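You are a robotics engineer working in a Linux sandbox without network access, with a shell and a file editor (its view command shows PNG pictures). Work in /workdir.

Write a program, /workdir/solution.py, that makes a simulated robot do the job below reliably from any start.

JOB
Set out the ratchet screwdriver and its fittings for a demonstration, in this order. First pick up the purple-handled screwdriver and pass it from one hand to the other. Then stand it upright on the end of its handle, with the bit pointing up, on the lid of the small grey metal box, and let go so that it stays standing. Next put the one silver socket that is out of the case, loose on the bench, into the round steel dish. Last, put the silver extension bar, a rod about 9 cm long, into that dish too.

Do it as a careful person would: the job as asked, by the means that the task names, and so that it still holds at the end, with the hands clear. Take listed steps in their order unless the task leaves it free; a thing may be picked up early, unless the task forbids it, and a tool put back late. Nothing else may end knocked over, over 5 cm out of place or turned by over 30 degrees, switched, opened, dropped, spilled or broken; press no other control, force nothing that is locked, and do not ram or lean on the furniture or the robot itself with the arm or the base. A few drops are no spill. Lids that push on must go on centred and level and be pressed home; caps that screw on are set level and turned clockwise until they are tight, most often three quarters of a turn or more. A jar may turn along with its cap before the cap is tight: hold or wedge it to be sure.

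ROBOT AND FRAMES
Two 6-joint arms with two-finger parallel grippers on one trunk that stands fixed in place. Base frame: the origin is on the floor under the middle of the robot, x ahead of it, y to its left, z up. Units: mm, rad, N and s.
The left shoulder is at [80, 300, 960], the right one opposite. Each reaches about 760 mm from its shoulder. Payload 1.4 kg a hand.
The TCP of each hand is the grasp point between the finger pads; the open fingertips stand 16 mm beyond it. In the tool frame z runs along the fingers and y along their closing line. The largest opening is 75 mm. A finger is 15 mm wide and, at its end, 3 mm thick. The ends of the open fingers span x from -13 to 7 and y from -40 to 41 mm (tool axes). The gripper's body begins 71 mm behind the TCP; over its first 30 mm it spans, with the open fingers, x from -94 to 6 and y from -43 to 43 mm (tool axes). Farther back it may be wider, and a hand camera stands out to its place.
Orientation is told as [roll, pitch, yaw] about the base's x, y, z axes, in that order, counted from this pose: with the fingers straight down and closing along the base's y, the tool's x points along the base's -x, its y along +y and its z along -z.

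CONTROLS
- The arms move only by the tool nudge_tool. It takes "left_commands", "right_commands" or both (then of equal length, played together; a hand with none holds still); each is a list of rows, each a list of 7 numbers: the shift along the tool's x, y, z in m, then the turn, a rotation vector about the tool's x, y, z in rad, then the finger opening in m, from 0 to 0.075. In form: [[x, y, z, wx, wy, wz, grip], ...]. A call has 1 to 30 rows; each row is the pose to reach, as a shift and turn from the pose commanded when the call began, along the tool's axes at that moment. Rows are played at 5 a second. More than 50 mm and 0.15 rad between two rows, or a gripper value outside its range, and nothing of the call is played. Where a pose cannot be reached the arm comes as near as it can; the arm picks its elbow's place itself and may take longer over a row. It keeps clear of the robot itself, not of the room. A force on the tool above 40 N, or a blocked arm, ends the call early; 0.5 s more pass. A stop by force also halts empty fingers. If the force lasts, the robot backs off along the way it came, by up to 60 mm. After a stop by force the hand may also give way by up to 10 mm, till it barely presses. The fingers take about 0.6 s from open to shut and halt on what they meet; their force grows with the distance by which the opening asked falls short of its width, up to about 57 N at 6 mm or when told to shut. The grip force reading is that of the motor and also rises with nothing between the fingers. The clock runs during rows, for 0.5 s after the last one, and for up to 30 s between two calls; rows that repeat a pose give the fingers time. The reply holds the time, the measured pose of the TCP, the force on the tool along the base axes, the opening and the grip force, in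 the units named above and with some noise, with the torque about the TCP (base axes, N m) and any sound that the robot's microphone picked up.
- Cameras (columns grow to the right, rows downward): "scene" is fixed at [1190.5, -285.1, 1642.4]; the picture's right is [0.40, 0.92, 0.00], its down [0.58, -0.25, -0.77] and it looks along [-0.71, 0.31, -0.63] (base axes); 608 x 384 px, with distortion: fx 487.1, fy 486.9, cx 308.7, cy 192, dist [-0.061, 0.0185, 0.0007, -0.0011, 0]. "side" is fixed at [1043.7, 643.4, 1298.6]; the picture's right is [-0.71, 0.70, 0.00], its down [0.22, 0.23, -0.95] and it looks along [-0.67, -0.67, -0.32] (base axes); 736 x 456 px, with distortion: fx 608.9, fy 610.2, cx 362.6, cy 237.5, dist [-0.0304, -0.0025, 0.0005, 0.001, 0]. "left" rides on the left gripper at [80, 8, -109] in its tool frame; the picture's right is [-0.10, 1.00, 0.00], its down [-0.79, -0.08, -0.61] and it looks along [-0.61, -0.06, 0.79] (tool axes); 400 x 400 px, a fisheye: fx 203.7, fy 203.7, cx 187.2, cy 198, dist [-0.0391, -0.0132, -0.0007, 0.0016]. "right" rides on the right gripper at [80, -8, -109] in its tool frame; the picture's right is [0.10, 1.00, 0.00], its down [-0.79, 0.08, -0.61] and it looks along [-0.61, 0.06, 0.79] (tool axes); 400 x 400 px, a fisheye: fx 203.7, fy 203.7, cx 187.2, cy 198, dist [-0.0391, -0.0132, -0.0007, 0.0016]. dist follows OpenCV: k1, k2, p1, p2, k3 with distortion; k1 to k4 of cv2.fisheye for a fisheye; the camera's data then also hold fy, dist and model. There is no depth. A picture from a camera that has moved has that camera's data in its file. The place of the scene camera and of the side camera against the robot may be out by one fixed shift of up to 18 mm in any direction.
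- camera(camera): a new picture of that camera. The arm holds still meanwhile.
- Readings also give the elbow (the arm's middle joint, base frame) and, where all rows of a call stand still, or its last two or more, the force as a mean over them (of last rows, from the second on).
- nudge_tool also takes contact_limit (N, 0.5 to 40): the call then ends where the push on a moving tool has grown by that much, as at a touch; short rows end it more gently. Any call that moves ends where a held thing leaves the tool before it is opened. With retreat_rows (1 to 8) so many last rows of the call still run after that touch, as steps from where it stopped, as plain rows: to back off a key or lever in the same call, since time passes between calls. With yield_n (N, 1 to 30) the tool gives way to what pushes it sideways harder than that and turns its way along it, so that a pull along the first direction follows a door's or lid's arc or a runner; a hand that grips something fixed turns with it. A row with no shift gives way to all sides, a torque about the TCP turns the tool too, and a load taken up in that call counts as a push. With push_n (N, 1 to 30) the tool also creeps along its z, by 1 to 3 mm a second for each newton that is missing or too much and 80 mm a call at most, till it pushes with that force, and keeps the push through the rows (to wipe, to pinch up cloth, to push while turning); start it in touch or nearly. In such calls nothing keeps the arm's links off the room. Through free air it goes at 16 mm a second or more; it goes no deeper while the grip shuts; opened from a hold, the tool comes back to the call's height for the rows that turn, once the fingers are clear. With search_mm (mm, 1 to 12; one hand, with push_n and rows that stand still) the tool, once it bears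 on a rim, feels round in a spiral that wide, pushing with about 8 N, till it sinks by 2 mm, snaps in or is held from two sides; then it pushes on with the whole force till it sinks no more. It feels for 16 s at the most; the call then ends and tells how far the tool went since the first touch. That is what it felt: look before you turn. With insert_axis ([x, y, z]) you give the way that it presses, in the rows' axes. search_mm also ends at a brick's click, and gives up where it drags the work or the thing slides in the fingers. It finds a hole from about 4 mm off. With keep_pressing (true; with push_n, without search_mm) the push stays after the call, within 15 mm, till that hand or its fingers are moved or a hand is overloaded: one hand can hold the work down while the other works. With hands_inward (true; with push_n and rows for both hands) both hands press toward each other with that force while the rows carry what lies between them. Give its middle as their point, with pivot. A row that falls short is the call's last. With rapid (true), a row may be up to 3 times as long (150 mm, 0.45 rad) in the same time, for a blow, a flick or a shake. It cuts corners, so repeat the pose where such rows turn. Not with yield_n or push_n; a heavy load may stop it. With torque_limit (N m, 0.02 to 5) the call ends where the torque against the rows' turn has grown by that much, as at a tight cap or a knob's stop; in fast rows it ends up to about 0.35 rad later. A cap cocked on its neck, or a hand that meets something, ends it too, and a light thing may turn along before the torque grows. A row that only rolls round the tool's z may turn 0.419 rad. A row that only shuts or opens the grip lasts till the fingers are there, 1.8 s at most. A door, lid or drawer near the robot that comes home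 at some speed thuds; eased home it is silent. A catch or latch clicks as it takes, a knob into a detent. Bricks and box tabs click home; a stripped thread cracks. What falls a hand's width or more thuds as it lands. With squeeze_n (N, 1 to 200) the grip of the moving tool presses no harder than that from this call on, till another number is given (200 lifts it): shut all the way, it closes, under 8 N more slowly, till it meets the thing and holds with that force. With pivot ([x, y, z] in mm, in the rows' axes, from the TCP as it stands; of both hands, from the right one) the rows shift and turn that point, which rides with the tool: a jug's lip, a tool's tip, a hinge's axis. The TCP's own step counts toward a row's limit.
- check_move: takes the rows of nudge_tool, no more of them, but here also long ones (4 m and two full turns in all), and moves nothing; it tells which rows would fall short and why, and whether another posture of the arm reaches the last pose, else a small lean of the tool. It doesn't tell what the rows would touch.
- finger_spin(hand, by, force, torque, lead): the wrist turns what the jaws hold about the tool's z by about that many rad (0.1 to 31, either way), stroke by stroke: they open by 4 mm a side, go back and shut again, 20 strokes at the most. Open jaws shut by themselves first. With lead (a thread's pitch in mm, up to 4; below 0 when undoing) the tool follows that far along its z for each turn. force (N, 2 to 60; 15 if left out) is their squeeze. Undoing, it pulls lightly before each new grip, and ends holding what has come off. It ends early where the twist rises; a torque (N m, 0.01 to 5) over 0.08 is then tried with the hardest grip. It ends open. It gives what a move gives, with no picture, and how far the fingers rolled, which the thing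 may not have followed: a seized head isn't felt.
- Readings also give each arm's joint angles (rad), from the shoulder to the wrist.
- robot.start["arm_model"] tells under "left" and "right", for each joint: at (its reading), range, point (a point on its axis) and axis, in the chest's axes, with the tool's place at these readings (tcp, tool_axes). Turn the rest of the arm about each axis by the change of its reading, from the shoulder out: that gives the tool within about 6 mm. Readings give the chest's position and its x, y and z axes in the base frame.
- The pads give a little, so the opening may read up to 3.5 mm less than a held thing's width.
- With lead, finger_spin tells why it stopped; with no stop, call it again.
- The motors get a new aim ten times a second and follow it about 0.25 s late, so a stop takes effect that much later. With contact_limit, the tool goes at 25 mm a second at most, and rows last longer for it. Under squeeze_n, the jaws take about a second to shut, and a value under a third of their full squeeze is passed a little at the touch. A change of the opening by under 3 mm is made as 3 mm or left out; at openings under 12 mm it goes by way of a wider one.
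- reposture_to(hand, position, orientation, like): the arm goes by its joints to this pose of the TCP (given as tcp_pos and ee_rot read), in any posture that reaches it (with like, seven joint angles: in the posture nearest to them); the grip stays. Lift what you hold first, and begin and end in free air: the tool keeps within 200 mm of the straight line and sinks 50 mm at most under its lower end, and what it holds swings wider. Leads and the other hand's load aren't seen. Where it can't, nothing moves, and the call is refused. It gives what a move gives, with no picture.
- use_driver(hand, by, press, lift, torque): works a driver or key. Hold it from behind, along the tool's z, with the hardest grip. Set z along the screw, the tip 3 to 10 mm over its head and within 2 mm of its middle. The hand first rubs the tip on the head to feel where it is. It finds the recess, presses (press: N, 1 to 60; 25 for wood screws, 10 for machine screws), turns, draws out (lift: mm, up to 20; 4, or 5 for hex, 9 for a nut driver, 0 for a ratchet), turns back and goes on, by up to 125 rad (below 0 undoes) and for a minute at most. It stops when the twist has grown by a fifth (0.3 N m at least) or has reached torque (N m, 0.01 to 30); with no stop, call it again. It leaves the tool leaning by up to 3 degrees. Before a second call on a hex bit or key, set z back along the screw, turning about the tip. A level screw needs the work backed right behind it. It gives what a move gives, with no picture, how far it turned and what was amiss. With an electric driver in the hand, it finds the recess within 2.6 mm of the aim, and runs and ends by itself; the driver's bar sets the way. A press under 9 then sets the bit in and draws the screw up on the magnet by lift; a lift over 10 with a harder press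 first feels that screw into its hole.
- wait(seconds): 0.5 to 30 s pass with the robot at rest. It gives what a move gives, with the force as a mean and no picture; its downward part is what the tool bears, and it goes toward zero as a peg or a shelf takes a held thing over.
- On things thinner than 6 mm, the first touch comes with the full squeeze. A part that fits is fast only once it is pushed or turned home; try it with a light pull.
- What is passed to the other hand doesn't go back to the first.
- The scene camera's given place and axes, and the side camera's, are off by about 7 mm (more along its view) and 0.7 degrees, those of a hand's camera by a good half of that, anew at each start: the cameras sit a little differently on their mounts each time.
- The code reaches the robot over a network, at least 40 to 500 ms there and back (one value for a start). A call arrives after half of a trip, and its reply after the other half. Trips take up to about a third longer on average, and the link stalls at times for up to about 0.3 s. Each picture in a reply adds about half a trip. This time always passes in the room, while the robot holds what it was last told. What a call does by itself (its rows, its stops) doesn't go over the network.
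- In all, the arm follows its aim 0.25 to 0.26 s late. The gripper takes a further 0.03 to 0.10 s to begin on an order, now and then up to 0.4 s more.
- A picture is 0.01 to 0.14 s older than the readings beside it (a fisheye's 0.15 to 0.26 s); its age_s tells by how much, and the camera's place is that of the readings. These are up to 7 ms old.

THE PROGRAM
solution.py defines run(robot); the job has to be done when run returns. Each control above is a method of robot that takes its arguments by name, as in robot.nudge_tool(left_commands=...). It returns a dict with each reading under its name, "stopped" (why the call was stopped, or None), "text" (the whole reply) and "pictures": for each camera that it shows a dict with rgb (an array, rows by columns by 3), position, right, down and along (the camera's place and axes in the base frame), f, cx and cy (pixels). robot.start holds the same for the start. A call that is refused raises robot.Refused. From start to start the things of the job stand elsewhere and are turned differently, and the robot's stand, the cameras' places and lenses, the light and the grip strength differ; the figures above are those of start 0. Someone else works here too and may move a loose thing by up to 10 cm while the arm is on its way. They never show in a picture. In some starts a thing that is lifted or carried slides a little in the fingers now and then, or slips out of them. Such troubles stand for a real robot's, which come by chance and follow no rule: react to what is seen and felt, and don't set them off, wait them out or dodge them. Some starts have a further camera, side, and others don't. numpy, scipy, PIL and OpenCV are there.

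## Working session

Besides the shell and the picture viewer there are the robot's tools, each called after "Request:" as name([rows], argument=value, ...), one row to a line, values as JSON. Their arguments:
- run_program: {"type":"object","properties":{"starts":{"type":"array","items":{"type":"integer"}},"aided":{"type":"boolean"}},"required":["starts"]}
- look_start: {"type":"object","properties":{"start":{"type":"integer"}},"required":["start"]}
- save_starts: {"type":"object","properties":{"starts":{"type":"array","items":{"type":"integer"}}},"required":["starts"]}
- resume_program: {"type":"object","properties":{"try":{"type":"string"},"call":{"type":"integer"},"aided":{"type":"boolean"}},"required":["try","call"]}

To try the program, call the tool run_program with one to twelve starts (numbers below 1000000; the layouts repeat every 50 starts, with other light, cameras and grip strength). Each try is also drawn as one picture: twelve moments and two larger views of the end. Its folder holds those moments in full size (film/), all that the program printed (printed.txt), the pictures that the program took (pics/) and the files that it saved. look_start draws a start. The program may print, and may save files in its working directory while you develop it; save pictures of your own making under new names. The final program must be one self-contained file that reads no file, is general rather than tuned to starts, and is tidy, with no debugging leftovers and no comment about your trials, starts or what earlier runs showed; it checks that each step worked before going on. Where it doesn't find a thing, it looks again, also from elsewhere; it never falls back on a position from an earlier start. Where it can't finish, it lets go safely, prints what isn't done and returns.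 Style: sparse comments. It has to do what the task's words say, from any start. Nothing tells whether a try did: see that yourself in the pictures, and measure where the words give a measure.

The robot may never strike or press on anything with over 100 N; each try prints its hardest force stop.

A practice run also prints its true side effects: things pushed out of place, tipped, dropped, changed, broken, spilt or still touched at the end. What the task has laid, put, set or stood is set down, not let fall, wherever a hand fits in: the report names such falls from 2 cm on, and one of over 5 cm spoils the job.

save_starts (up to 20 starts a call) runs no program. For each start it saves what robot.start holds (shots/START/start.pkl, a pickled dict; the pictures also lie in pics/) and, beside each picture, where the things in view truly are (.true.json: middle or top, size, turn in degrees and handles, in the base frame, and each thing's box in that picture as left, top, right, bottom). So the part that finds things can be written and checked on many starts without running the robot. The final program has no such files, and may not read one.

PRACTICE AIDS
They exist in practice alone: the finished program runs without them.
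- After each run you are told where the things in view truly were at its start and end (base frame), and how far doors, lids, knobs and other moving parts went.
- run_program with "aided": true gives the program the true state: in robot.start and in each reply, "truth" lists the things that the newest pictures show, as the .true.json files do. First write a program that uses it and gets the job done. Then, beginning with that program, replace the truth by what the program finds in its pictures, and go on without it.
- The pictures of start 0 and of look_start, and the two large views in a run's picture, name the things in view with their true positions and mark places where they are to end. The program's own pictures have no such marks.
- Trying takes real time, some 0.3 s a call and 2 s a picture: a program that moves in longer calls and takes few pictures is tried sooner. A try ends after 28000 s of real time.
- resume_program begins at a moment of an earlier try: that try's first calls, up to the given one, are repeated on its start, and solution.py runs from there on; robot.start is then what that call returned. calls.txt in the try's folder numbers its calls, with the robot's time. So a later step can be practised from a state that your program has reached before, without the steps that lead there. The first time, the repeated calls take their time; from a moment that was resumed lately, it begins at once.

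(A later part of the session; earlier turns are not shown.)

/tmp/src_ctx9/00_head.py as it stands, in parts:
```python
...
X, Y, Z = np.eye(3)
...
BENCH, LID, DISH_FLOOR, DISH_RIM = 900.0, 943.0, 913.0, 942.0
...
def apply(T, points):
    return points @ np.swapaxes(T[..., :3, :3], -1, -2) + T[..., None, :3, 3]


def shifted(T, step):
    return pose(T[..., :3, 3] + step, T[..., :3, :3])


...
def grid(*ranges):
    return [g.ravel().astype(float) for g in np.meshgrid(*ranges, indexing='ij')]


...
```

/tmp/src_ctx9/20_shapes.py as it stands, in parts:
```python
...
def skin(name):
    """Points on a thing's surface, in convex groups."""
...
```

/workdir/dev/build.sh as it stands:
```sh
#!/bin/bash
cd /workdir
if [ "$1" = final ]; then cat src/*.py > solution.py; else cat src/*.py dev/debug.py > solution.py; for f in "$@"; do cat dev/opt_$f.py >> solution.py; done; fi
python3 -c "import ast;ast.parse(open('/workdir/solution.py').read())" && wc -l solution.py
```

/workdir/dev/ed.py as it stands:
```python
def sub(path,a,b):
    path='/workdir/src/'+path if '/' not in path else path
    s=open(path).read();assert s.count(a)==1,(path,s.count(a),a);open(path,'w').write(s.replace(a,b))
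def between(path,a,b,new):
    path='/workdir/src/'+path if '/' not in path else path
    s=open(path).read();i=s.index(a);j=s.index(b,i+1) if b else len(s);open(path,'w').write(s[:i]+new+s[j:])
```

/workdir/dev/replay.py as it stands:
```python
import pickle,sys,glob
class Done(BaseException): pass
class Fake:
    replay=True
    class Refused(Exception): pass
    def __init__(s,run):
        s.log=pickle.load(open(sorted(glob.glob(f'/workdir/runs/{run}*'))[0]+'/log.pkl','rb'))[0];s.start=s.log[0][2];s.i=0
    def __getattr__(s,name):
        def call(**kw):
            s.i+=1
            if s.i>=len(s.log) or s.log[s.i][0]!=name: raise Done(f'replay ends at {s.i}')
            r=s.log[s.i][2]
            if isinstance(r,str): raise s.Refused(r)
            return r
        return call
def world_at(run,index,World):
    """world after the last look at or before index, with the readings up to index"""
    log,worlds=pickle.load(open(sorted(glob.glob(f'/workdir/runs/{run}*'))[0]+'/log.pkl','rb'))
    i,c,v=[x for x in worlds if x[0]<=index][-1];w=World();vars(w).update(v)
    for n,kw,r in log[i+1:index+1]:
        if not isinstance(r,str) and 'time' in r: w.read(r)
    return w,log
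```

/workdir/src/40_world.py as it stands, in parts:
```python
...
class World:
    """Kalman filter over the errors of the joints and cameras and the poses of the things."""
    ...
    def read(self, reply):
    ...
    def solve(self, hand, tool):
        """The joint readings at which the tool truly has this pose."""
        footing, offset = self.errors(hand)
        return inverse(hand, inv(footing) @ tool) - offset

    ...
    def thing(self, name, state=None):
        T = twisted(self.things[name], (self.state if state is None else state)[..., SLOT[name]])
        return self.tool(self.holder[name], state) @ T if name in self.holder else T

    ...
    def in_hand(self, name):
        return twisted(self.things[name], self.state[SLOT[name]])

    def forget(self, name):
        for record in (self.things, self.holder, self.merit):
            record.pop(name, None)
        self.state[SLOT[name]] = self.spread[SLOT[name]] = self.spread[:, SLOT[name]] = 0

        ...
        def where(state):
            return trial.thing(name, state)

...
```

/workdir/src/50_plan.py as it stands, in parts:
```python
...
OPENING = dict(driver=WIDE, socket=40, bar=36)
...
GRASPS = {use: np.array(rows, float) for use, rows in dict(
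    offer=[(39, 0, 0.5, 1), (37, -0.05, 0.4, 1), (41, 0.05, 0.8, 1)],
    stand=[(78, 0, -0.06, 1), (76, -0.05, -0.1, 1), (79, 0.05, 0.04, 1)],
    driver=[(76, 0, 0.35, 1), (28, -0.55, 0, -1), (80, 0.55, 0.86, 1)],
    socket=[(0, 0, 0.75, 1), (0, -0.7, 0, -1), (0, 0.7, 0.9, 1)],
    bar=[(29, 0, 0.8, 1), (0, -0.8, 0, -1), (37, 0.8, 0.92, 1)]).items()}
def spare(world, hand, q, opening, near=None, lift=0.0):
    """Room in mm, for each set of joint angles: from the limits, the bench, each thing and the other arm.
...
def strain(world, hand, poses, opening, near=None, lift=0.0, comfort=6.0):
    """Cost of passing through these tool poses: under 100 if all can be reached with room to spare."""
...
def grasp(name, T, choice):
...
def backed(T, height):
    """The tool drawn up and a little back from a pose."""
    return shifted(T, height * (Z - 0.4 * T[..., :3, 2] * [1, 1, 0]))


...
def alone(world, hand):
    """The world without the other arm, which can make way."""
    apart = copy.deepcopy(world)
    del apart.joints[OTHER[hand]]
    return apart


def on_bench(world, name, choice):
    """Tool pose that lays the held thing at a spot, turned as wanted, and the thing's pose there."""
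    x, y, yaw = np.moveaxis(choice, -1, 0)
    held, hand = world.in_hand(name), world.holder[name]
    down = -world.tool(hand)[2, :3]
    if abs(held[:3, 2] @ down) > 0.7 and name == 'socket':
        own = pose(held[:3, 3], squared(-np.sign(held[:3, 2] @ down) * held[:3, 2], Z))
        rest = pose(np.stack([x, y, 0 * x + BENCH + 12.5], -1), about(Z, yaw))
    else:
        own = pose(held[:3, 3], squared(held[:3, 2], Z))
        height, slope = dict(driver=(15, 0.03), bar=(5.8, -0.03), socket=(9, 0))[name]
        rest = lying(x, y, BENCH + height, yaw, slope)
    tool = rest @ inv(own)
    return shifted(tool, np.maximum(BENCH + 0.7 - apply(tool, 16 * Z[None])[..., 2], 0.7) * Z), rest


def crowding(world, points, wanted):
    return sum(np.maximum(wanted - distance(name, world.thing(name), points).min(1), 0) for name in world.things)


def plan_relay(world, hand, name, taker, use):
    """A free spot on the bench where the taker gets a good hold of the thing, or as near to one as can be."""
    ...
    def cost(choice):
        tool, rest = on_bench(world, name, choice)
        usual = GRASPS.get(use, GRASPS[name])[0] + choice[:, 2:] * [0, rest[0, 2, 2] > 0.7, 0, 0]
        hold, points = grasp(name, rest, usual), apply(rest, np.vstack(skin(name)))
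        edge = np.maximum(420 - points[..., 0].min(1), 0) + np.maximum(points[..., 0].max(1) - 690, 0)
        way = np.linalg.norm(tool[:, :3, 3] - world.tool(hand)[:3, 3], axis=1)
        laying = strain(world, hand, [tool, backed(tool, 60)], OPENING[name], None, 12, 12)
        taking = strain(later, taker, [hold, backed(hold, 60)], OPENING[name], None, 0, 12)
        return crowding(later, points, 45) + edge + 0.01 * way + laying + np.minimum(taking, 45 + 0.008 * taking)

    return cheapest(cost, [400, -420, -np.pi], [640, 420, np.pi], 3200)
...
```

Request:
run_program(starts=[220,221,222,223,224,225,226,227], aided=true)

```text
start 220: the program ran to its end; ended at 264 s after 163 calls; force stops 0; side effects: none; picture: runs/041_start220/film.png
truly, at the start (base frame, mm): ratchet screwdriver middle [452.0, -400.0, 916.0], turned -90.0 degrees; box cover plate middle [480.0, 100.0, 941.0], turned -90.0 degrees; thirteen millimetre socket middle [475.0, -90.0, 912.0], turned 44.0 degrees; steel parts dish middle [674.0, 174.0, 921.0], turned -130.0 degrees; extension bar middle [624.0, -119.0, 906.0], turned -90.0 degrees; front cover screw middle [452.0, 148.0, 941.0], turned -90.0 degrees; ratchet collar middle [513.0, -400.0, 917.0], turned to -0.0 degrees (shut -24.0, open 24.0); die-cast box middle [480.0, 100.0, 920.0], turned -90.0 degrees; magnetic bit holder middle [560.0, -400.0, 919.0], turned to -0.0 degrees (shut 0.0, open 360.0); back cover screw middle [508.0, 52.0, 941.0], turned -90.0 degrees; cross-head bit middle [606.0, -400.0, 920.0], turned -90.0 degrees
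truly, at the end (base frame, mm): ratchet screwdriver middle [480.0, 97.0, 997.0], turned 1.0 degrees; box cover plate middle [480.0, 100.0, 941.0], turned -90.0 degrees; thirteen millimetre socket middle [475.0, -90.0, 912.0], turned 44.0 degrees; steel parts dish middle [674.0, 174.0, 921.0], turned -130.0 degrees; extension bar middle [625.0, -131.0, 906.0], turned 103.0 degrees; magnetic bit holder middle [480.0, 97.0, 1105.0], turned to -0.3 degrees (shut 0.0, open 360.0); ratchet collar middle [480.0, 97.0, 1057.0], turned to -0.0 degrees (shut -24.0, open 24.0); cross-head bit middle [480.0, 97.0, 1151.0], turned 1.0 degrees; die-cast box middle [480.0, 100.0, 920.0], turned -90.0 degrees; back cover screw middle [508.0, 52.0, 941.0], turned -90.0 degrees
truly, parts that move: ratchet collar turns from -24 (shut) to 24 (open) degrees: -0 at the start, -0 to -0 on the way, -0 at the end; magnetic bit holder turns from 0 (shut) to 360 (open) degrees: -0 at the start, -0.3 to -0 on the way, -0.3 at the end; clear bit cover turns from 0 (shut) to 200 (open) degrees: 200 at the start, 200 to 200 on the way, 200 at the end
Trouble: the driver has left the right hand.
Trouble CHAOS drop 0.61 left [ 475.   42. 1068.]
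Trouble: the driver has left the left hand.
calls 164 t 260.9

start 221: the program ran to its end; ended at 173 s after 115 calls; force stops 0; side effects: driver is still touched; picture: runs/041_start221/film.png
truly, at the start (base frame, mm): ratchet screwdriver middle [452.0, -350.0, 916.0], turned -90.0 degrees; box cover plate middle [480.0, 150.0, 941.0], turned -90.0 degrees; thirteen millimetre socket middle [411.0, -22.0, 912.0], turned 115.0 degrees; steel parts dish middle [691.0, 155.0, 921.0], turned -134.0 degrees; extension bar middle [624.0, -69.0, 906.0], turned -90.0 degrees; front cover screw middle [452.0, 198.0, 941.0], turned -90.0 degrees; die-cast box middle [480.0, 150.0, 920.0], turned -90.0 degrees; ratchet collar middle [513.0, -350.0, 917.0], turned to -0.0 degrees (shut -24.0, open 24.0); back cover screw middle [508.0, 102.0, 941.0], turned -90.0 degrees; magnetic bit holder middle [560.0, -350.0, 919.0], turned to -0.0 degrees (shut 0.0, open 360.0); cross-head bit middle [606.0, -350.0, 920.0], turned -90.0 degrees
truly, at the end (base frame, mm): ratchet screwdriver middle [548.0, -38.0, 980.0], turned 59.0 degrees; box cover plate middle [480.0, 150.0, 941.0], turned -90.0 degrees; thirteen millimetre socket middle [411.0, -22.0, 912.0], turned 115.0 degrees; steel parts dish middle [691.0, 155.0, 921.0], turned -134.0 degrees; extension bar middle [672.0, -248.0, 906.0], turned -34.0 degrees; ratchet collar middle [605.0, -57.0, 980.0], turned to 0.0 degrees (shut -24.0, open 24.0); magnetic bit holder middle [650.0, -72.0, 981.0], turned to 0.1 degrees (shut 0.0, open 360.0); cross-head bit middle [694.0, -87.0, 981.0], turned 59.0 degrees; back cover screw middle [508.0, 102.0, 941.0], turned -90.0 degrees; die-cast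 box middle [480.0, 150.0, 920.0], turned -90.0 degrees; front cover screw middle [452.0, 198.0, 941.0], turned -90.0 degrees; hex bit middle [824.0, -128.0, 925.0], turned -90.0 degrees; hex bit middle [824.0, -139.0, 925.0], turned -90.0 degrees; hex bit middle [824.0, -150.0, 925.0], turned -90.0 degrees; hex bit middle [824.0, -161.0, 925.0], turned -90.0 degrees; socket adaptor middle [824.0, -183.0, 925.0], turned -90.0 degrees
truly, parts that move: ratchet collar turns from -24 (shut) to 24 (open) degrees: -0 at the start, -0 to 0.1 on the way, 0 at the end; magnetic bit holder turns from 0 (shut) to 360 (open) degrees: -0 at the start, -0 to 0.1 on the way, 0.1 at the end; clear bit cover turns from 0 (shut) to 200 (open) degrees: 200 at the start, 200 to 200 on the way, 200 at the end
Trouble CHAOS drop 0.33 left [ 538.   64. 1047.]
Trouble: the driver has left the left hand.
Trouble: there is no room to lay the driver down.
Trouble: there is no room to lay the driver down.
Trouble: there is no room to lay the driver down.
Trouble: there is no room to lay the driver down.
Trouble: there is no room to lay the driver down.
Trouble: there is no room to lay the driver down.
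Trouble: there is no room to lay the driver down.
Trouble: there is no room to lay the driver down.
Trouble: there is no room to lay the driver down.
Trouble: there is no room to lay the driver down.
Trouble: there is no room to lay the driver down.
Trouble: there is no room to lay the driver down.
Trouble
calls 116 t 124.1

start 222: the program ran to its end; ended at 258 s after 158 calls; force stops 0; side effects: none; picture: runs/041_start222/film.png
truly, at the start (base frame, mm): ratchet screwdriver middle [452.0, -250.0, 916.0], turned -90.0 degrees; box cover plate middle [480.0, 250.0, 941.0], turned -90.0 degrees; thirteen millimetre socket middle [364.0, 114.0, 912.0], turned -66.0 degrees; steel parts dish middle [649.0, 302.0, 921.0], turned -167.0 degrees; extension bar middle [624.0, 31.0, 906.0], turned -90.0 degrees; front cover screw middle [452.0, 298.0, 941.0], turned -90.0 degrees; die-cast box middle [480.0, 250.0, 920.0], turned -90.0 degrees; ratchet collar middle [513.0, -250.0, 917.0], turned to -0.0 degrees (shut -24.0, open 24.0); back cover screw middle [508.0, 202.0, 941.0], turned -90.0 degrees; magnetic bit holder middle [560.0, -250.0, 919.0], turned to -0.0 degrees (shut 0.0, open 360.0); cross-head bit middle [606.0, -250.0, 920.0], turned -90.0 degrees
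truly, at the end (base frame, mm): ratchet screwdriver middle [480.0, 251.0, 997.0], turned -68.0 degrees; box cover plate middle [480.0, 250.0, 941.0], turned -90.0 degrees; thirteen millimetre socket middle [364.0, 114.0, 912.0], turned -66.0 degrees; steel parts dish middle [649.0, 302.0, 921.0], turned -167.0 degrees; extension bar middle [613.0, 49.0, 906.0], turned 128.0 degrees; magnetic bit holder middle [480.0, 251.0, 1105.0], turned to -0.5 degrees (shut 0.0, open 360.0); ratchet collar middle [480.0, 251.0, 1057.0], turned to -0.0 degrees (shut -24.0, open 24.0); cross-head bit middle [480.0, 251.0, 1151.0], turned -68.0 degrees; front cover screw middle [452.0, 298.0, 941.0], turned -90.0 degrees; die-cast box middle [480.0, 250.0, 920.0], turned -90.0 degrees; back cover screw middle [508.0, 202.0, 941.0], turned -90.0 degrees
truly, parts that move: ratchet collar turns from -24 (shut) to 24 (open) degrees: -0 at the start, -0.2 to -0 on the way, -0 at the end; magnetic bit holder turns from 0 (shut) to 360 (open) degrees: -0 at the start, -0.5 to -0 on the way, -0.5 at the end; clear bit cover turns from 0 (shut) to 200 (open) degrees: 200 at the start, 200 to 200 on the way, 200 at the end; purple case lid turns from 0 (shut) to 191 (open) degrees: 190.6 at the start, 190.6 to 190.6 on the way, 190.6 at the end; shaft clip slides from 0 (shut) to 2 (open) mm: -0 at the start, -0 to -0 on the way, -0 at the end
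Trouble CHAOS drop 0.81 right [488. -46. 991.]
Trouble: the driver has left the right hand.
calls 159 t 254.2

start 223: the program ran to its end; ended at 178 s after 110 calls; force stops 0; side effects: driver is still touched; picture: runs/041_start223/film.png
truly, at the start (base frame, mm): ratchet screwdriver middle [452.0, -400.0, 916.0], turned -90.0 degrees; box cover plate middle [480.0, 100.0, 941.0], turned -90.0 degrees; thirteen millimetre socket middle [389.0, -132.0, 912.0], turned 130.0 degrees; steel parts dish middle [687.0, 52.0, 921.0], turned -172.0 degrees; extension bar middle [624.0, -119.0, 906.0], turned -90.0 degrees; front cover screw middle [452.0, 148.0, 941.0], turned -90.0 degrees; die-cast box middle [480.0, 100.0, 920.0], turned -90.0 degrees; ratchet collar middle [513.0, -400.0, 917.0], turned to -0.0 degrees (shut -24.0, open 24.0); magnetic bit holder middle [560.0, -400.0, 919.0], turned to -0.0 degrees (shut 0.0, open 360.0); back cover screw middle [508.0, 52.0, 941.0], turned -90.0 degrees; cross-head bit middle [606.0, -400.0, 920.0], turned -90.0 degrees
truly, at the end (base frame, mm): ratchet screwdriver middle [497.0, -81.0, 983.0], turned 61.0 degrees; box cover plate middle [480.0, 100.0, 941.0], turned -90.0 degrees; thirteen millimetre socket middle [389.0, -132.0, 912.0], turned 130.0 degrees; steel parts dish middle [687.0, 52.0, 921.0], turned -172.0 degrees; extension bar middle [706.0, -98.0, 906.0], turned 178.0 degrees; ratchet collar middle [547.0, -116.0, 984.0], turned to 0.0 degrees (shut -24.0, open 24.0); magnetic bit holder middle [585.0, -143.0, 985.0], turned to -0.8 degrees (shut 0.0, open 360.0); cross-head bit middle [623.0, -169.0, 985.0], turned 60.0 degrees; back cover screw middle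 [508.0, 52.0, 941.0], turned -90.0 degrees; die-cast box middle [480.0, 100.0, 920.0], turned -90.0 degrees; hex bit middle [824.0, -178.0, 925.0], turned -90.0 degrees; hex bit middle [824.0, -189.0, 925.0], turned -90.0 degrees; hex bit middle [824.0, -200.0, 925.0], turned -90.0 degrees; hex bit middle [824.0, -211.0, 925.0], turned -90.0 degrees; socket adaptor middle [824.0, -233.0, 925.0], turned -90.0 degrees; star bit middle [847.0, -178.0, 925.0], turned -90.0 degrees
truly, parts that move: ratchet collar turns from -24 (shut) to 24 (open) degrees: -0 at the start, -0 to 0.3 on the way, 0 at the end; magnetic bit holder turns from 0 (shut) to 360 (open) degrees: -0 at the start, -0.8 to -0 on the way, -0.8 at the end; clear bit cover turns from 0 (shut) to 200 (open) degrees: 200 at the start, 200 to 200 on the way, 200 at the end
Trouble CHAOS drop 0.59 left [ 508.   19. 1046.]
Trouble: the driver has left the left hand.
Trouble: there is no room to lay the driver down.
Trouble: there is no room to lay the driver down.
Trouble: there is no room to lay the driver down.
Trouble: there is no room to lay the driver down.
Trouble: there is no room to lay the driver down.
Trouble: there is no room to lay the driver down.
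Trouble: there is no room to lay the driver down.
Trouble: there is no room to lay the driver down.
Trouble: there is no room to lay the driver down.
Trouble: there is no room to lay the driver down.
Trouble: there is no room to lay the driver down.
Trouble: there is no room to lay the driver down.
Trouble
calls 111 t 123.9

start 224: the program ran to its end; ended at 197 s after 130 calls; force stops 0; side effects: none; picture: runs/041_start224/film.png
truly, at the start (base frame, mm): ratchet screwdriver middle [452.0, -300.0, 916.0], turned -90.0 degrees; box cover plate middle [480.0, 200.0, 941.0], turned -90.0 degrees; thirteen millimetre socket middle [517.0, 111.0, 912.0], turned 170.0 degrees; steel parts dish middle [720.0, 232.0, 921.0], turned -128.0 degrees; extension bar middle [624.0, -19.0, 906.0], turned -90.0 degrees; front cover screw middle [452.0, 248.0, 941.0], turned -90.0 degrees; die-cast box middle [480.0, 200.0, 920.0], turned -90.0 degrees; ratchet collar middle [513.0, -300.0, 917.0], turned to -0.0 degrees (shut -24.0, open 24.0); magnetic bit holder middle [560.0, -300.0, 919.0], turned to -0.0 degrees (shut 0.0, open 360.0); back cover screw middle [508.0, 152.0, 941.0], turned -90.0 degrees; cross-head bit middle [606.0, -300.0, 920.0], turned -90.0 degrees
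truly, at the end (base frame, mm): ratchet screwdriver middle [482.0, 199.0, 997.0], turned -146.0 degrees; box cover plate middle [480.0, 200.0, 941.0], turned -90.0 degrees; thirteen millimetre socket middle [517.0, 111.0, 912.0], turned 170.0 degrees; steel parts dish middle [720.0, 232.0, 921.0], turned -128.0 degrees; extension bar middle [624.0, -19.0, 906.0], turned -90.0 degrees; magnetic bit holder middle [482.0, 199.0, 1105.0], turned to 0.2 degrees (shut 0.0, open 360.0); ratchet collar middle [482.0, 199.0, 1057.0], turned to -0.0 degrees (shut -24.0, open 24.0); cross-head bit middle [482.0, 199.0, 1151.0], turned -146.0 degrees; front cover screw middle [452.0, 248.0, 941.0], turned -90.0 degrees; die-cast box middle [480.0, 200.0, 920.0], turned -90.0 degrees; back cover screw middle [508.0, 152.0, 941.0], turned -90.0 degrees
truly, parts that move: ratchet collar turns from -24 (shut) to 24 (open) degrees: -0 at the start, -0 to -0 on the way, -0 at the end; magnetic bit holder turns from 0 (shut) to 360 (open) degrees: -0 at the start, -0 to 0.2 on the way, 0.2 at the end; clear bit cover turns from 0 (shut) to 200 (open) degrees: 200 at the start, 200 to 200 on the way, 200 at the end
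Trouble CHAOS drop 0.35 right [ 511. -150.  996.]
Trouble: the driver has left the right hand.
calls 131 t 193.9

start 225: the program ran to its end; ended at 184 s after 110 calls; force stops 0; side effects: none; picture: runs/041_start225/film.png
truly, at the start (base frame, mm): ratchet screwdriver middle [452.0, -500.0, 916.0], turned -90.0 degrees; box cover plate middle [480.0, 0.0, 941.0], turned -90.0 degrees; thirteen millimetre socket middle [368.0, -223.0, 912.0], turned -69.0 degrees; steel parts dish middle [762.0, -18.0, 921.0], turned 89.0 degrees; extension bar middle [624.0, -219.0, 906.0], turned -90.0 degrees; ratchet collar middle [513.0, -500.0, 917.0], turned to -0.0 degrees (shut -24.0, open 24.0); magnetic bit holder middle [560.0, -500.0, 919.0], turned to -0.0 degrees (shut 0.0, open 360.0); front cover screw middle [452.0, 48.0, 941.0], turned -90.0 degrees; cross-head bit middle [606.0, -500.0, 920.0], turned -90.0 degrees; die-cast box middle [480.0, 0.0, 920.0], turned -90.0 degrees; back cover screw middle [508.0, -48.0, 941.0], turned -90.0 degrees
truly, at the end (base frame, mm): ratchet screwdriver middle [482.0, -4.0, 997.0], turned -2.0 degrees; box cover plate middle [480.0, 0.0, 941.0], turned -90.0 degrees; thirteen millimetre socket middle [368.0, -223.0, 912.0], turned -69.0 degrees; steel parts dish middle [762.0, -18.0, 921.0], turned 89.0 degrees; extension bar middle [624.0, -219.0, 906.0], turned -90.0 degrees; front cover screw middle [452.0, 48.0, 941.0], turned -90.0 degrees; magnetic bit holder middle [482.0, -4.0, 1105.0], turned to -0.0 degrees (shut 0.0, open 360.0); ratchet collar middle [482.0, -4.0, 1057.0], turned to -0.0 degrees (shut -24.0, open 24.0); back cover screw middle [508.0, -48.0, 941.0],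 turned -90.0 degrees; cross-head bit middle [482.0, -4.0, 1151.0], turned -2.0 degrees; die-cast box middle [480.0, 0.0, 920.0], turned -90.0 degrees
truly, parts that move: ratchet collar turns from -24 (shut) to 24 (open) degrees: -0 at the start, -0 to -0 on the way, -0 at the end; magnetic bit holder turns from 0 (shut) to 360 (open) degrees: -0 at the start, -0 to -0 on the way, -0 at the end; clear bit cover turns from 0 (shut) to 200 (open) degrees: 200 at the start, 200 to 200 on the way, 200 at the end
Trouble CHAOS drop 0.21 right [ 487. -423. 1008.]
Trouble: the driver has left the right hand.
calls 111 t 180.8

start 226: the program ran to its end; ended at 255 s after 145 calls; force stops 0; side effects: none; picture: runs/041_start226/film.png
truly, at the start (base frame, mm): ratchet screwdriver middle [452.0, -300.0, 916.0], turned -90.0 degrees; box cover plate middle [480.0, 200.0, 941.0], turned -90.0 degrees; thirteen millimetre socket middle [601.0, 92.0, 912.0], turned 100.0 degrees; steel parts dish middle [783.0, 165.0, 921.0], turned -178.0 degrees; extension bar middle [624.0, -19.0, 906.0], turned -90.0 degrees; front cover screw middle [452.0, 248.0, 941.0], turned -90.0 degrees; die-cast box middle [480.0, 200.0, 920.0], turned -90.0 degrees; ratchet collar middle [513.0, -300.0, 917.0], turned to -0.0 degrees (shut -24.0, open 24.0); magnetic bit holder middle [560.0, -300.0, 919.0], turned to -0.0 degrees (shut 0.0, open 360.0); back cover screw middle [508.0, 152.0, 941.0], turned -90.0 degrees; cross-head bit middle [606.0, -300.0, 920.0], turned -90.0 degrees
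truly, at the end (base frame, mm): ratchet screwdriver middle [473.0, 173.0, 997.0], turned 105.0 degrees; box cover plate middle [480.0, 200.0, 941.0], turned -90.0 degrees; thirteen millimetre socket middle [601.0, 92.0, 912.0], turned 100.0 degrees; steel parts dish middle [783.0, 165.0, 921.0], turned -178.0 degrees; extension bar middle [627.0, -12.0, 906.0], turned -96.0 degrees; front cover screw middle [452.0, 248.0, 941.0], turned -90.0 degrees; magnetic bit holder middle [473.0, 173.0, 1105.0], turned to -0.0 degrees (shut 0.0, open 360.0); ratchet collar middle [473.0, 173.0, 1057.0], turned to -0.0 degrees (shut -24.0, open 24.0); cross-head bit middle [473.0, 173.0, 1151.0], turned 105.0 degrees; die-cast box middle [480.0, 200.0, 920.0], turned -90.0 degrees; back cover screw middle [508.0, 152.0, 941.0], turned -90.0 degrees
truly, parts that move: ratchet collar turns from -24 (shut) to 24 (open) degrees: -0 at the start, -0 to -0 on the way, -0 at the end; magnetic bit holder turns from 0 (shut) to 360 (open) degrees: -0 at the start, -0 to -0 on the way, -0 at the end; clear bit cover turns from 0 (shut) to 200 (open) degrees: 200 at the start, 200 to 200 on the way, 200 at the end; purple case lid turns from 0 (shut) to 191 (open) degrees: 190.6 at the start, 190.6 to 190.6 on the way, 190.6 at the end
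Trouble CHAOS drop 0.55 left [ 530.   80. 1074.]
Trouble: the driver has left the left hand.
calls 146 t 250.9

start 227: the program ran to its end; ended at 242 s after 143 calls; force stops 0; side effects: none; picture: runs/041_start227/film.png
truly, at the start (base frame, mm): ratchet screwdriver middle [452.0, -400.0, 916.0], turned -90.0 degrees; box cover plate middle [480.0, 100.0, 941.0], turned -90.0 degrees; thirteen millimetre socket middle [402.0, -126.0, 912.0], turned -118.0 degrees; steel parts dish middle [636.0, 88.0, 921.0], turned -150.0 degrees; extension bar middle [624.0, -119.0, 906.0], turned -90.0 degrees; front cover screw middle [452.0, 148.0, 941.0], turned -90.0 degrees; die-cast box middle [480.0, 100.0, 920.0], turned -90.0 degrees; ratchet collar middle [513.0, -400.0, 917.0], turned to -0.0 degrees (shut -24.0, open 24.0); magnetic bit holder middle [560.0, -400.0, 919.0], turned to -0.0 degrees (shut 0.0, open 360.0); back cover screw middle [508.0, 52.0, 941.0], turned -90.0 degrees; cross-head bit middle [606.0, -400.0, 920.0], turned -90.0 degrees
truly, at the end (base frame, mm): ratchet screwdriver middle [481.0, 98.0, 997.0], turned 130.0 degrees; box cover plate middle [480.0, 100.0, 941.0], turned -90.0 degrees; thirteen millimetre socket middle [402.0, -126.0, 912.0], turned -118.0 degrees; steel parts dish middle [636.0, 88.0, 921.0], turned -149.0 degrees; extension bar middle [624.0, -119.0, 906.0], turned -90.0 degrees; front cover screw middle [452.0, 148.0, 941.0], turned -90.0 degrees; magnetic bit holder middle [481.0, 98.0, 1105.0], turned to -0.4 degrees (shut 0.0, open 360.0); ratchet collar middle [481.0, 98.0, 1057.0], turned to -0.0 degrees (shut -24.0, open 24.0); cross-head bit middle [481.0, 98.0, 1151.0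], turned 130.0 degrees; die-cast box middle [480.0, 100.0, 920.0], turned -90.0 degrees; back cover screw middle [508.0, 52.0, 941.0], turned -90.0 degrees
truly, parts that move: ratchet collar turns from -24 (shut) to 24 (open) degrees: -0 at the start, -0 to -0 on the way, -0 at the end; magnetic bit holder turns from 0 (shut) to 360 (open) degrees: -0 at the start, -0.4 to -0 on the way, -0.4 at the end; clear bit cover turns from 0 (shut) to 200 (open) degrees: 200 at the start, 200 to 200 on the way, 200 at the end
Trouble CHAOS drop 0.84 left [ 489.   84. 1071.]
Trouble: the driver has left the left hand.
calls 144 t 238.8
```

```bash
cd /workdir; for r in 221 223; do sed -n '/CHAOS/,$p' runs/041_start$r/trace.txt | grep -v "^ *\. \(travel\|clasp\)" | sed -e 's/ lag \[[^]]*\]//' -e 's/| socket [^|]*//' -e 's/| box [^|]*//' -e 's/| dish [^|]*//' | cut -c1-170 | sed -n 1,42p; echo; done
```

```text
Trouble CHAOS drop 0.33 left [ 538.   64. 1047.]
Trouble: the driver has left the left hand.
[50 t91] regroup
 [50 t91] clear
  . slide left x1 to [ 528.   82. 1102.] err [ 1.5  1.4 -3.8] [0.2 0.  0.7] w 74.5 F [ 1. -1. -2.]
 o 54 scene 
 o 55 side 
[55 t99] set_driver
 [55 t99] find driver
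  o 56 scene | driver 0.60 [ 1.9  2.4 -2.5] 1.0s
  o 57 side | driver 0.58 [ 2.9  0.4 -2.1] 0.3s
 * plan_grasp [76.    0.05  0.04  1.  ] 6789.7
 [57 t99] pick left driver
  * plan_grasp [75.49 -0.44  0.81  0.23] 24.8
  o 60 left | driver 0.70 [ 2.6  0.5 -1.9] | bar 0.00 [-46.9 177.7  -0.6] 
  . slide left x1 to [578. -46. 959.] err [-2.5  2.9 -4.3] [ 0.7  0.9 -0.1] w 74.5 F [-7.  6. -2.]
  . lower left x1 to [582. -48. 942.] err [ 0.7 -1.2  4.8] [-0.6 -0.5  0.1] w 74.5 F [-5.  3. -1.]
  o 63 left | driver 0.41 [ 3.5 -0.3 -1.7] | bar 0.00 [-46.8 177.6  -0.7] 
  . lower left x2 to [587. -50. 928.] err [ 0.1 -0.3 -3.4] [-0.  -0.2  0.2] w 74.5 F [-1.  0.  0.]
  o 66 left | driver 0.00 [ 3.5 -0.3 -1.7] | bar 0.00 [-46.8 177.6  -0.7] 
  o 67 scene | driver 0.59 [ 3.5  0.3 -1.6] | bar 0.00 [-46.8 177.6  -0.7] 
  o 68 side | driver 0.43 [ 3.6  0.  -1.6] | bar 0.00 [-46.8 177.6  -0.7] 
  . lower left x1 to [590. -50. 918.] err [-0.8 -1.  -0.6] [ 0.1  0.2 -0. ] w 74.5 F [ 0. -1.  1.]
  [69 t119] seize left driver
  . slide left x2 to [573. -46. 977.] err [-2.7  2.5  0.2] [0.3 0.3 0.1] w 27.6 F [ 3. -1. -2.]
  o 73 left | driver 0.51 [ 2.4 -1.4  3.1] | bar 0.00 [-46.8 177.7  -0.7] 
 [73 t124] relay left driver left stand
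  * plan_relay [437.44 316.87   1.5 ] 191.1
Trouble: there is no room to lay the driver down.
[73 t124] regroup
 [73 t124] clear
 o 74 scene 
 o 75 side 
[75 t124] set_driver
 [75 t124] relay left driver left stand
  * plan_relay [437.32 319.65   1.51] 191.0
Trouble: there is no room to lay the driver down.
[75 t124] regroup
 [75 t124] clear
 o 76 scene 
 o 77 side 
[77 t124] set_driver

Trouble CHAOS drop 0.59 left [ 508.   19. 1046.]
Trouble: the driver has left the left hand.
[47 t91] regroup
 [47 t91] clear
  . slide left x1 to [ 494.   35. 1101.] err [-1.2  0.8 -6.4] [-0.1  0.2  0.4] w 74.9 F [-1. -0. -1.]
 o 51 scene 
 o 52 side 
[52 t99] set_driver
 [52 t99] find driver
  o 53 scene | driver 0.71 [ 0.4 -3.1 -2.2] 1.0s
  o 54 side | driver 0.60 [ 1.6 -1.7 -2. ] 0.3s
 * plan_grasp [76.    0.05  0.04  1.  ] 6211.2
 [54 t99] pick left driver
  * plan_grasp [76.06  0.    0.71  0.44] 5.5
  o 57 left | driver 0.67 [ 2.  -1.6 -1.9] | bar 0.00 [-81.3 -21.9  -0.4] 
  . slide left x1 to [ 523. -100.  960.] err [-0.9 -0.4 -4.7] [0.5 0.1 0.2] w 74.9 F [ 2. -1. -0.]
  . lower left x1 to [ 526. -102.  943.] err [-0.5  0.1  3.3] [-0.1 -0.3  0.1] w 74.9 F [ 3. -2.  1.]
  o 60 left | driver 0.59 [ 2.3 -1.9 -1.8] | bar 0.00 [-81.3 -22.   -0.4] 
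  . lower left x2 to [ 530. -105.  928.] err [ 0.1 -1.1 -5.8] [0.2 0.3 0.1] w 74.9 F [-7.  5. -2.]
  o 63 left | driver 0.67 [ 2.4 -1.8 -1.8] | bar 0.00 [-81.2 -22.   -0.4] 
  . lower left x1 to [ 532. -106.  918.] err [-0.5  0.3  0.3] [-0.3  0.1 -0. ] w 74.9 F [ 9. -8.  3.]
  [64 t118] seize left driver
  . slide left x2 to [519. -96. 978.] err [-0.   1.   7.1] [-0.5 -0.3 -0. ] w 27.5 F [ 5. -5.  1.]
  o 68 left | driver 0.51 [ 0.9 -0.2  2.2] | bar 0.00 [-81.2 -22.   -0.4] 
 [68 t124] relay left driver left stand
  * plan_relay [437.06 262.37   1.53] 124.6
Trouble: there is no room to lay the driver down.
[68 t124] regroup
 [68 t124] clear
 o 69 scene 
 o 70 side 
[70 t124] set_driver
 [70 t124] relay left driver left stand
  * plan_relay [436.74 261.35   1.52] 124.5
Trouble: there is no room to lay the driver down.
[70 t124] regroup
 [70 t124] clear
 o 71 scene 
 o 72 side 
[72 t124] set_driver
 [72 t124] relay left driver left stand
  * plan_relay [437.04 271.83   1.55] 124.5
```

```bash
cd /workdir && cat > /tmp/r.py <<'E'
exec(open('dev/lib.py').read())
import replay,pickle
for run,i in (('041_start221',73),('041_start223',68)):
    log,worlds=pickle.load(open(f'/workdir/runs/{run}/log.pkl','rb'))
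    j,c,v=[x for x in worlds if x[0]==i][-1];w=World();vars(w).update(v)
    name,hand,taker,use='driver','left','left','stand'
    print(run,'held',w.in_hand(name)[:3,3],w.in_hand(name)[:3,2],{n:w.thing(n)[:3,3].round().tolist() for n in w.things})
    later=alone(w,taker);later.forget(name)
    x,y,yaw=grid(np.arange(400,641,30),np.arange(-420,421,40),np.radians(np.arange(-180,180,15)))
    choice=np.c_[x,y,yaw]
    tool, rest = on_bench(w, name, choice)
    usual = GRASPS.get(use, GRASPS[name])[0] + choice[:, 2:] * [0, rest[0, 2, 2] > 0.7, 0, 0]
    hold, points = grasp(name, rest, usual), apply(rest, np.vstack(skin(name)))
    edge = np.maximum(420 - points[..., 0].min(1), 0) + np.maximum(points[..., 0].max(1) - 690, 0)
    laying = strain(w, hand, [tool, backed(tool, 60)], OPENING[name], None, 12, 12)
    taking = strain(later, taker, [hold, backed(hold, 60)], OPENING[name], None, 0, 12)
    cr=crowding(later, points, 45)
    tot=cr+edge+laying+np.minimum(taking,45+.008*taking)
    print('feasible lay',(laying<100).sum(),'take',(taking<100).sum(),'both',((laying<100)&(taking<100)).sum())
    for k in np.argsort(tot)[:5]: print(choice[k],cr[k].round(),edge[k].round(),laying[k].round(),taking[k].round(),spare(w,hand,w.solve(hand,tool[k:k+1]),75,None,12).round())
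    print()
    for k in np.argsort(laying+taking)[:5]: print(choice[k],cr[k].round(),edge[k].round(),laying[k].round(),taking[k].round(),spare(w,hand,w.solve(hand,tool[k:k+1]),75,None,12).round())
E
OMP_NUM_THREADS=1 python3 /tmp/r.py
```

```text
041_start221 held [ 49.17   0.07 -55.28] [-0.63  0.    0.78] {'box': [481.0, 150.0, 900.0], 'dish': [694.0, 155.0, 900.0], 'bar': [625.0, -70.0, 905.0], 'socket': [412.0, -23.0, 912.0], 'driver': [500.0, -21.0, 978.0]}
feasible lay 0 take 90 both 0
[460.   380.     1.57] 0.0 0.0 131.0 1979.0 [[ 67.  -2.  74. 170. 365. 301. 521.]]
[430.   260.     1.05] 1.0 1.0 131.0 1742.0 [[ 94.  -2.  15. 139. 290. 184. 449.]]
[430.   340.     1.57] 0.0 7.0 131.0 1236.0 [[ 56.  -2.  34. 158. 338. 258. 511.]]
[430.   300.     1.05] 0.0 1.0 131.0 1966.0 [[101.  -2.  22. 160. 324. 224. 486.]]
[430.   340.     1.31] 0.0 4.0 131.0 1624.0 [[ 91.  -2.  39. 177. 346. 259. 503.]]

[400.   300.     1.57] 0.0 37.0 1107.0 7.0 [[ 40.  -2.  14. 155. 316. 218. 480.]]
[400.   220.     1.31] 19.0 34.0 136.0 1007.0 [[ 47.  -2.  15. 146. 250. 140. 400.]]
[400.   340.     1.57] 0.0 37.0 131.0 1024.0 [[ 64.  -2.  43. 179. 351. 258. 503.]]
[400.   260.     1.31] 0.0 34.0 131.0 1058.0 [[ 73.  -2.  27. 156. 289. 180. 441.]]
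[400.   420.     1.83] 0.0 82.0 134.0 1093.0 [[ 49.  -2. 118. 228. 421. 339. 524.]]
041_start223 held [ 57.79   0.05 -52.12] [-0.78  0.01  0.62] {'box': [481.0, 99.0, 899.0], 'dish': [689.0, 52.0, 900.0], 'bar': [625.0, -120.0, 906.0], 'socket': [389.0, -133.0, 913.0], 'driver': [455.0, -50.0, 984.0]}
feasible lay 0 take 175 both 0
[430.   300.     1.57] 0.0 7.0 115.0 5.0 [[ 60.  -1.  53. 211. 355. 338. 496.]]
[430.   420.    -1.31] 0.0 4.0 117.0 7.0 [[ 47.  -1.  44. 175. 332. 340. 514.]]
[430.   260.     1.57] 0.0 7.0 118.0 4.0 [[ 42.  -1.  13. 187. 319. 298. 478.]]
[430.   340.     1.57] 0.0 7.0 115.0 9.0 [[ 75.  -1.  93. 236. 392. 378. 508.]]
[400.   220.     1.31] 0.0 34.0 115.0 4.0 [[ 69.  -1.  25. 184. 307. 257. 435.]]

[400.   300.     1.57] 0.0 37.0 115.0 4.0 [[ 63.  -1.  60. 235. 367. 337. 489.]]
[400.   220.     1.31] 0.0 34.0 115.0 4.0 [[ 69.  -1.  25. 184. 307. 257. 435.]]
[400.   180.     1.31] 12.0 34.0 115.0 4.0 [[ 48.  -1.  25. 162. 276. 217. 394.]]
[400.   380.     1.83] 0.0 82.0 115.0 4.0 [[ 56.  -1. 136. 277. 438. 417. 511.]]
[400.   340.     1.57] 0.0 37.0 115.0 4.0 [[ 82.  -1.  97. 259. 403. 376. 499.]]
```

```bash
cd /workdir && python3 - <<'E'
exec(open('dev/ed.py').read())
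sub('50_plan.py',"""    return shifted(tool, np.maximum(BENCH + 0.7 - apply(tool, 16 * Z[None])[..., 2], 0.7) * Z), rest
""","""    tips, camera = np.moveaxis(apply(tool, np.array([[0, 0, 16], [87, 0, -116]]))[..., 2] - BENCH, -1, 0)
    return shifted(tool, np.maximum(np.maximum(-tips, 0) + 0.7, 29 - camera)[..., None] * Z), rest
""")
sub('50_plan.py',"""        return crowding(later, points, 45) + edge + 0.01 * way + laying + np.minimum(taking, 45 + 0.008 * taking)
""","""        wishes = crowding(later, points, 45) + edge + 0.01 * way + laying + np.minimum(taking, 45 + 0.008 * taking)
        return np.where(laying < 100, 100 * wishes / (100 + wishes), wishes)
""")
E
OMP_NUM_THREADS=1 python3 /tmp/r.py; cat >> /tmp/r.py <<'E'
    print(plan_relay(w,hand,name,taker,use))
E
OMP_NUM_THREADS=1 python3 /tmp/r.py | grep array; sed -n '/^class Fake/,$p' dev/replay.py | head -40
```

```text
041_start221 held [ 49.17   0.07 -55.28] [-0.63  0.    0.78] {'box': [481.0, 150.0, 900.0], 'dish': [694.0, 155.0, 900.0], 'bar': [625.0, -70.0, 905.0], 'socket': [412.0, -23.0, 912.0], 'driver': [500.0, -21.0, 978.0]}
feasible lay 382 take 90 both 0
[460.   380.     1.57] 0.0 0.0 3.0 1979.0 [[ 64.   4.  74. 173. 366. 301. 521.]]
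[430.   260.     1.05] 1.0 1.0 3.0 1742.0 [[ 94.   4.  15. 140. 291. 184. 448.]]
[430.   300.     1.05] 0.0 1.0 3.0 1966.0 [[101.   4.  22. 161. 324. 224. 485.]]
[430.   340.     1.31] 0.0 4.0 3.0 1624.0 [[ 91.   4.  39. 180. 346. 259. 503.]]
[430.   340.     1.57] 0.0 7.0 4.0 1236.0 [[ 53.   4.  34. 161. 338. 258. 510.]]

[400.   340.     1.57] 0.0 37.0 3.0 1024.0 [[ 60.   4.  43. 182. 351. 258. 503.]]
[400.   260.     1.31] 0.0 34.0 3.0 1058.0 [[ 69.   4.  27. 159. 292. 180. 440.]]
[400.   420.     1.83] 0.0 82.0 10.0 1093.0 [[ 46.   4. 118. 230. 421. 339. 524.]]
[400.   300.     1.31] 0.0 34.0 3.0 1142.0 [[ 86.   4.  31. 177. 326. 220. 480.]]
[400.   380.     1.57] 0.0 37.0 3.0 1169.0 [[ 84.   4.  80. 211. 387. 298. 513.]]
041_start223 held [ 57.79   0.05 -52.12] [-0.78  0.01  0.62] {'box': [481.0, 99.0, 899.0], 'dish': [689.0, 52.0, 900.0], 'bar': [625.0, -120.0, 906.0], 'socket': [389.0, -133.0, 913.0], 'driver': [455.0, -50.0, 984.0]}
feasible lay 0 take 175 both 0
[430.   300.     1.57] 0.0 7.0 115.0 5.0 [[ 60.  -1.  53. 211. 355. 338. 496.]]
[430.   420.    -1.31] 0.0 4.0 117.0 7.0 [[ 47.  -1.  44. 175. 332. 340. 514.]]
[430.   260.     1.57] 0.0 7.0 118.0 4.0 [[ 42.  -1.  13. 187. 319. 298. 478.]]
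[430.   340.     1.57] 0.0 7.0 115.0 9.0 [[ 75.  -1.  93. 236. 392. 378. 508.]]
[400.   220.     1.31] 0.0 34.0 115.0 4.0 [[ 69.  -1.  25. 184. 307. 257. 435.]]

[400.   300.     1.57] 0.0 37.0 115.0 4.0 [[ 63.  -1.  60. 235. 367. 337. 489.]]
[400.   220.     1.31] 0.0 34.0 115.0 4.0 [[ 69.  -1.  25. 184. 307. 257. 435.]]
[400.   180.     1.31] 12.0 34.0 115.0 4.0 [[ 48.  -1.  25. 162. 276. 217. 394.]]
[400.   380.     1.83] 0.0 82.0 115.0 4.0 [[ 56.  -1. 136. 277. 438. 417. 511.]]
[400.   340.     1.57] 0.0 37.0 115.0 4.0 [[ 82.  -1.  97. 259. 403. 376. 499.]]
(array([436.52, 323.35,   1.5 ]), np.float64(38.83759449540659))
(array([437.06, 262.37,   1.53]), np.float64(124.57930252628877))
class Fake:
    replay=True
    class Refused(Exception): pass
    def __init__(s,run):
        s.log=pickle.load(open(sorted(glob.glob(f'/workdir/runs/{run}*'))[0]+'/log.pkl','rb'))[0];s.start=s.log[0][2];s.i=0
    def __getattr__(s,name):
        def call(**kw):
            s.i+=1
            if s.i>=len(s.log) or s.log[s.i][0]!=name: raise Done(f'replay ends at {s.i}')
            r=s.log[s.i][2]
            if isinstance(r,str): raise s.Refused(r)
            return r
        return call
def world_at(run,index,World):
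    """world after the last look at or before index, with the readings up to index"""
    log,worlds=pickle.load(open(sorted(glob.glob(f'/workdir/runs/{run}*'))[0]+'/log.pkl','rb'))
    i,c,v=[x for x in worlds if x[0]<=index][-1];w=World();vars(w).update(v)
    for n,kw,r in log[i+1:index+1]:
        if not isinstance(r,str) and 'time' in r: w.read(r)
    return w,log
```

```bash
cd /workdir && python3 - <<'E'
exec(open('dev/ed.py').read())
between('50_plan.py',"    tips, camera = np.moveaxis","\n\n\ndef crowding","""    lowest = apply(tool, np.array([[-6, 0, 16], [7, 0, 16], [87, 0, -116]]))[..., 2] - [0, 0, 28]
    return shifted(tool, (np.maximum(BENCH - lowest.min(-1), 0) + 0.7)[..., None] * Z), rest""")
E
OMP_NUM_THREADS=1 python3 /tmp/r.py | grep "array\|feasible"; dev/build.sh driveronly dropmove; sed -n 50,58p runs/041_start221/calls.txt
```

```text
feasible lay 382 take 90 both 0
(array([436.46, 320.8 ,   1.5 ]), np.float64(38.91848808423412))
feasible lay 412 take 175 both 32
(array([436.75, 277.62,   1.55]), np.float64(12.149184903649022))
1852 solution.py
50 91.0 s nudge_tool
51 93.4 s nudge_tool
52 95.4 s nudge_tool
53 99.4 s nudge_tool
54 99.5 s camera
55 99.7 s camera
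56 99.9 s camera
57 101.0 s camera
58 102.5 s nudge_tool
```

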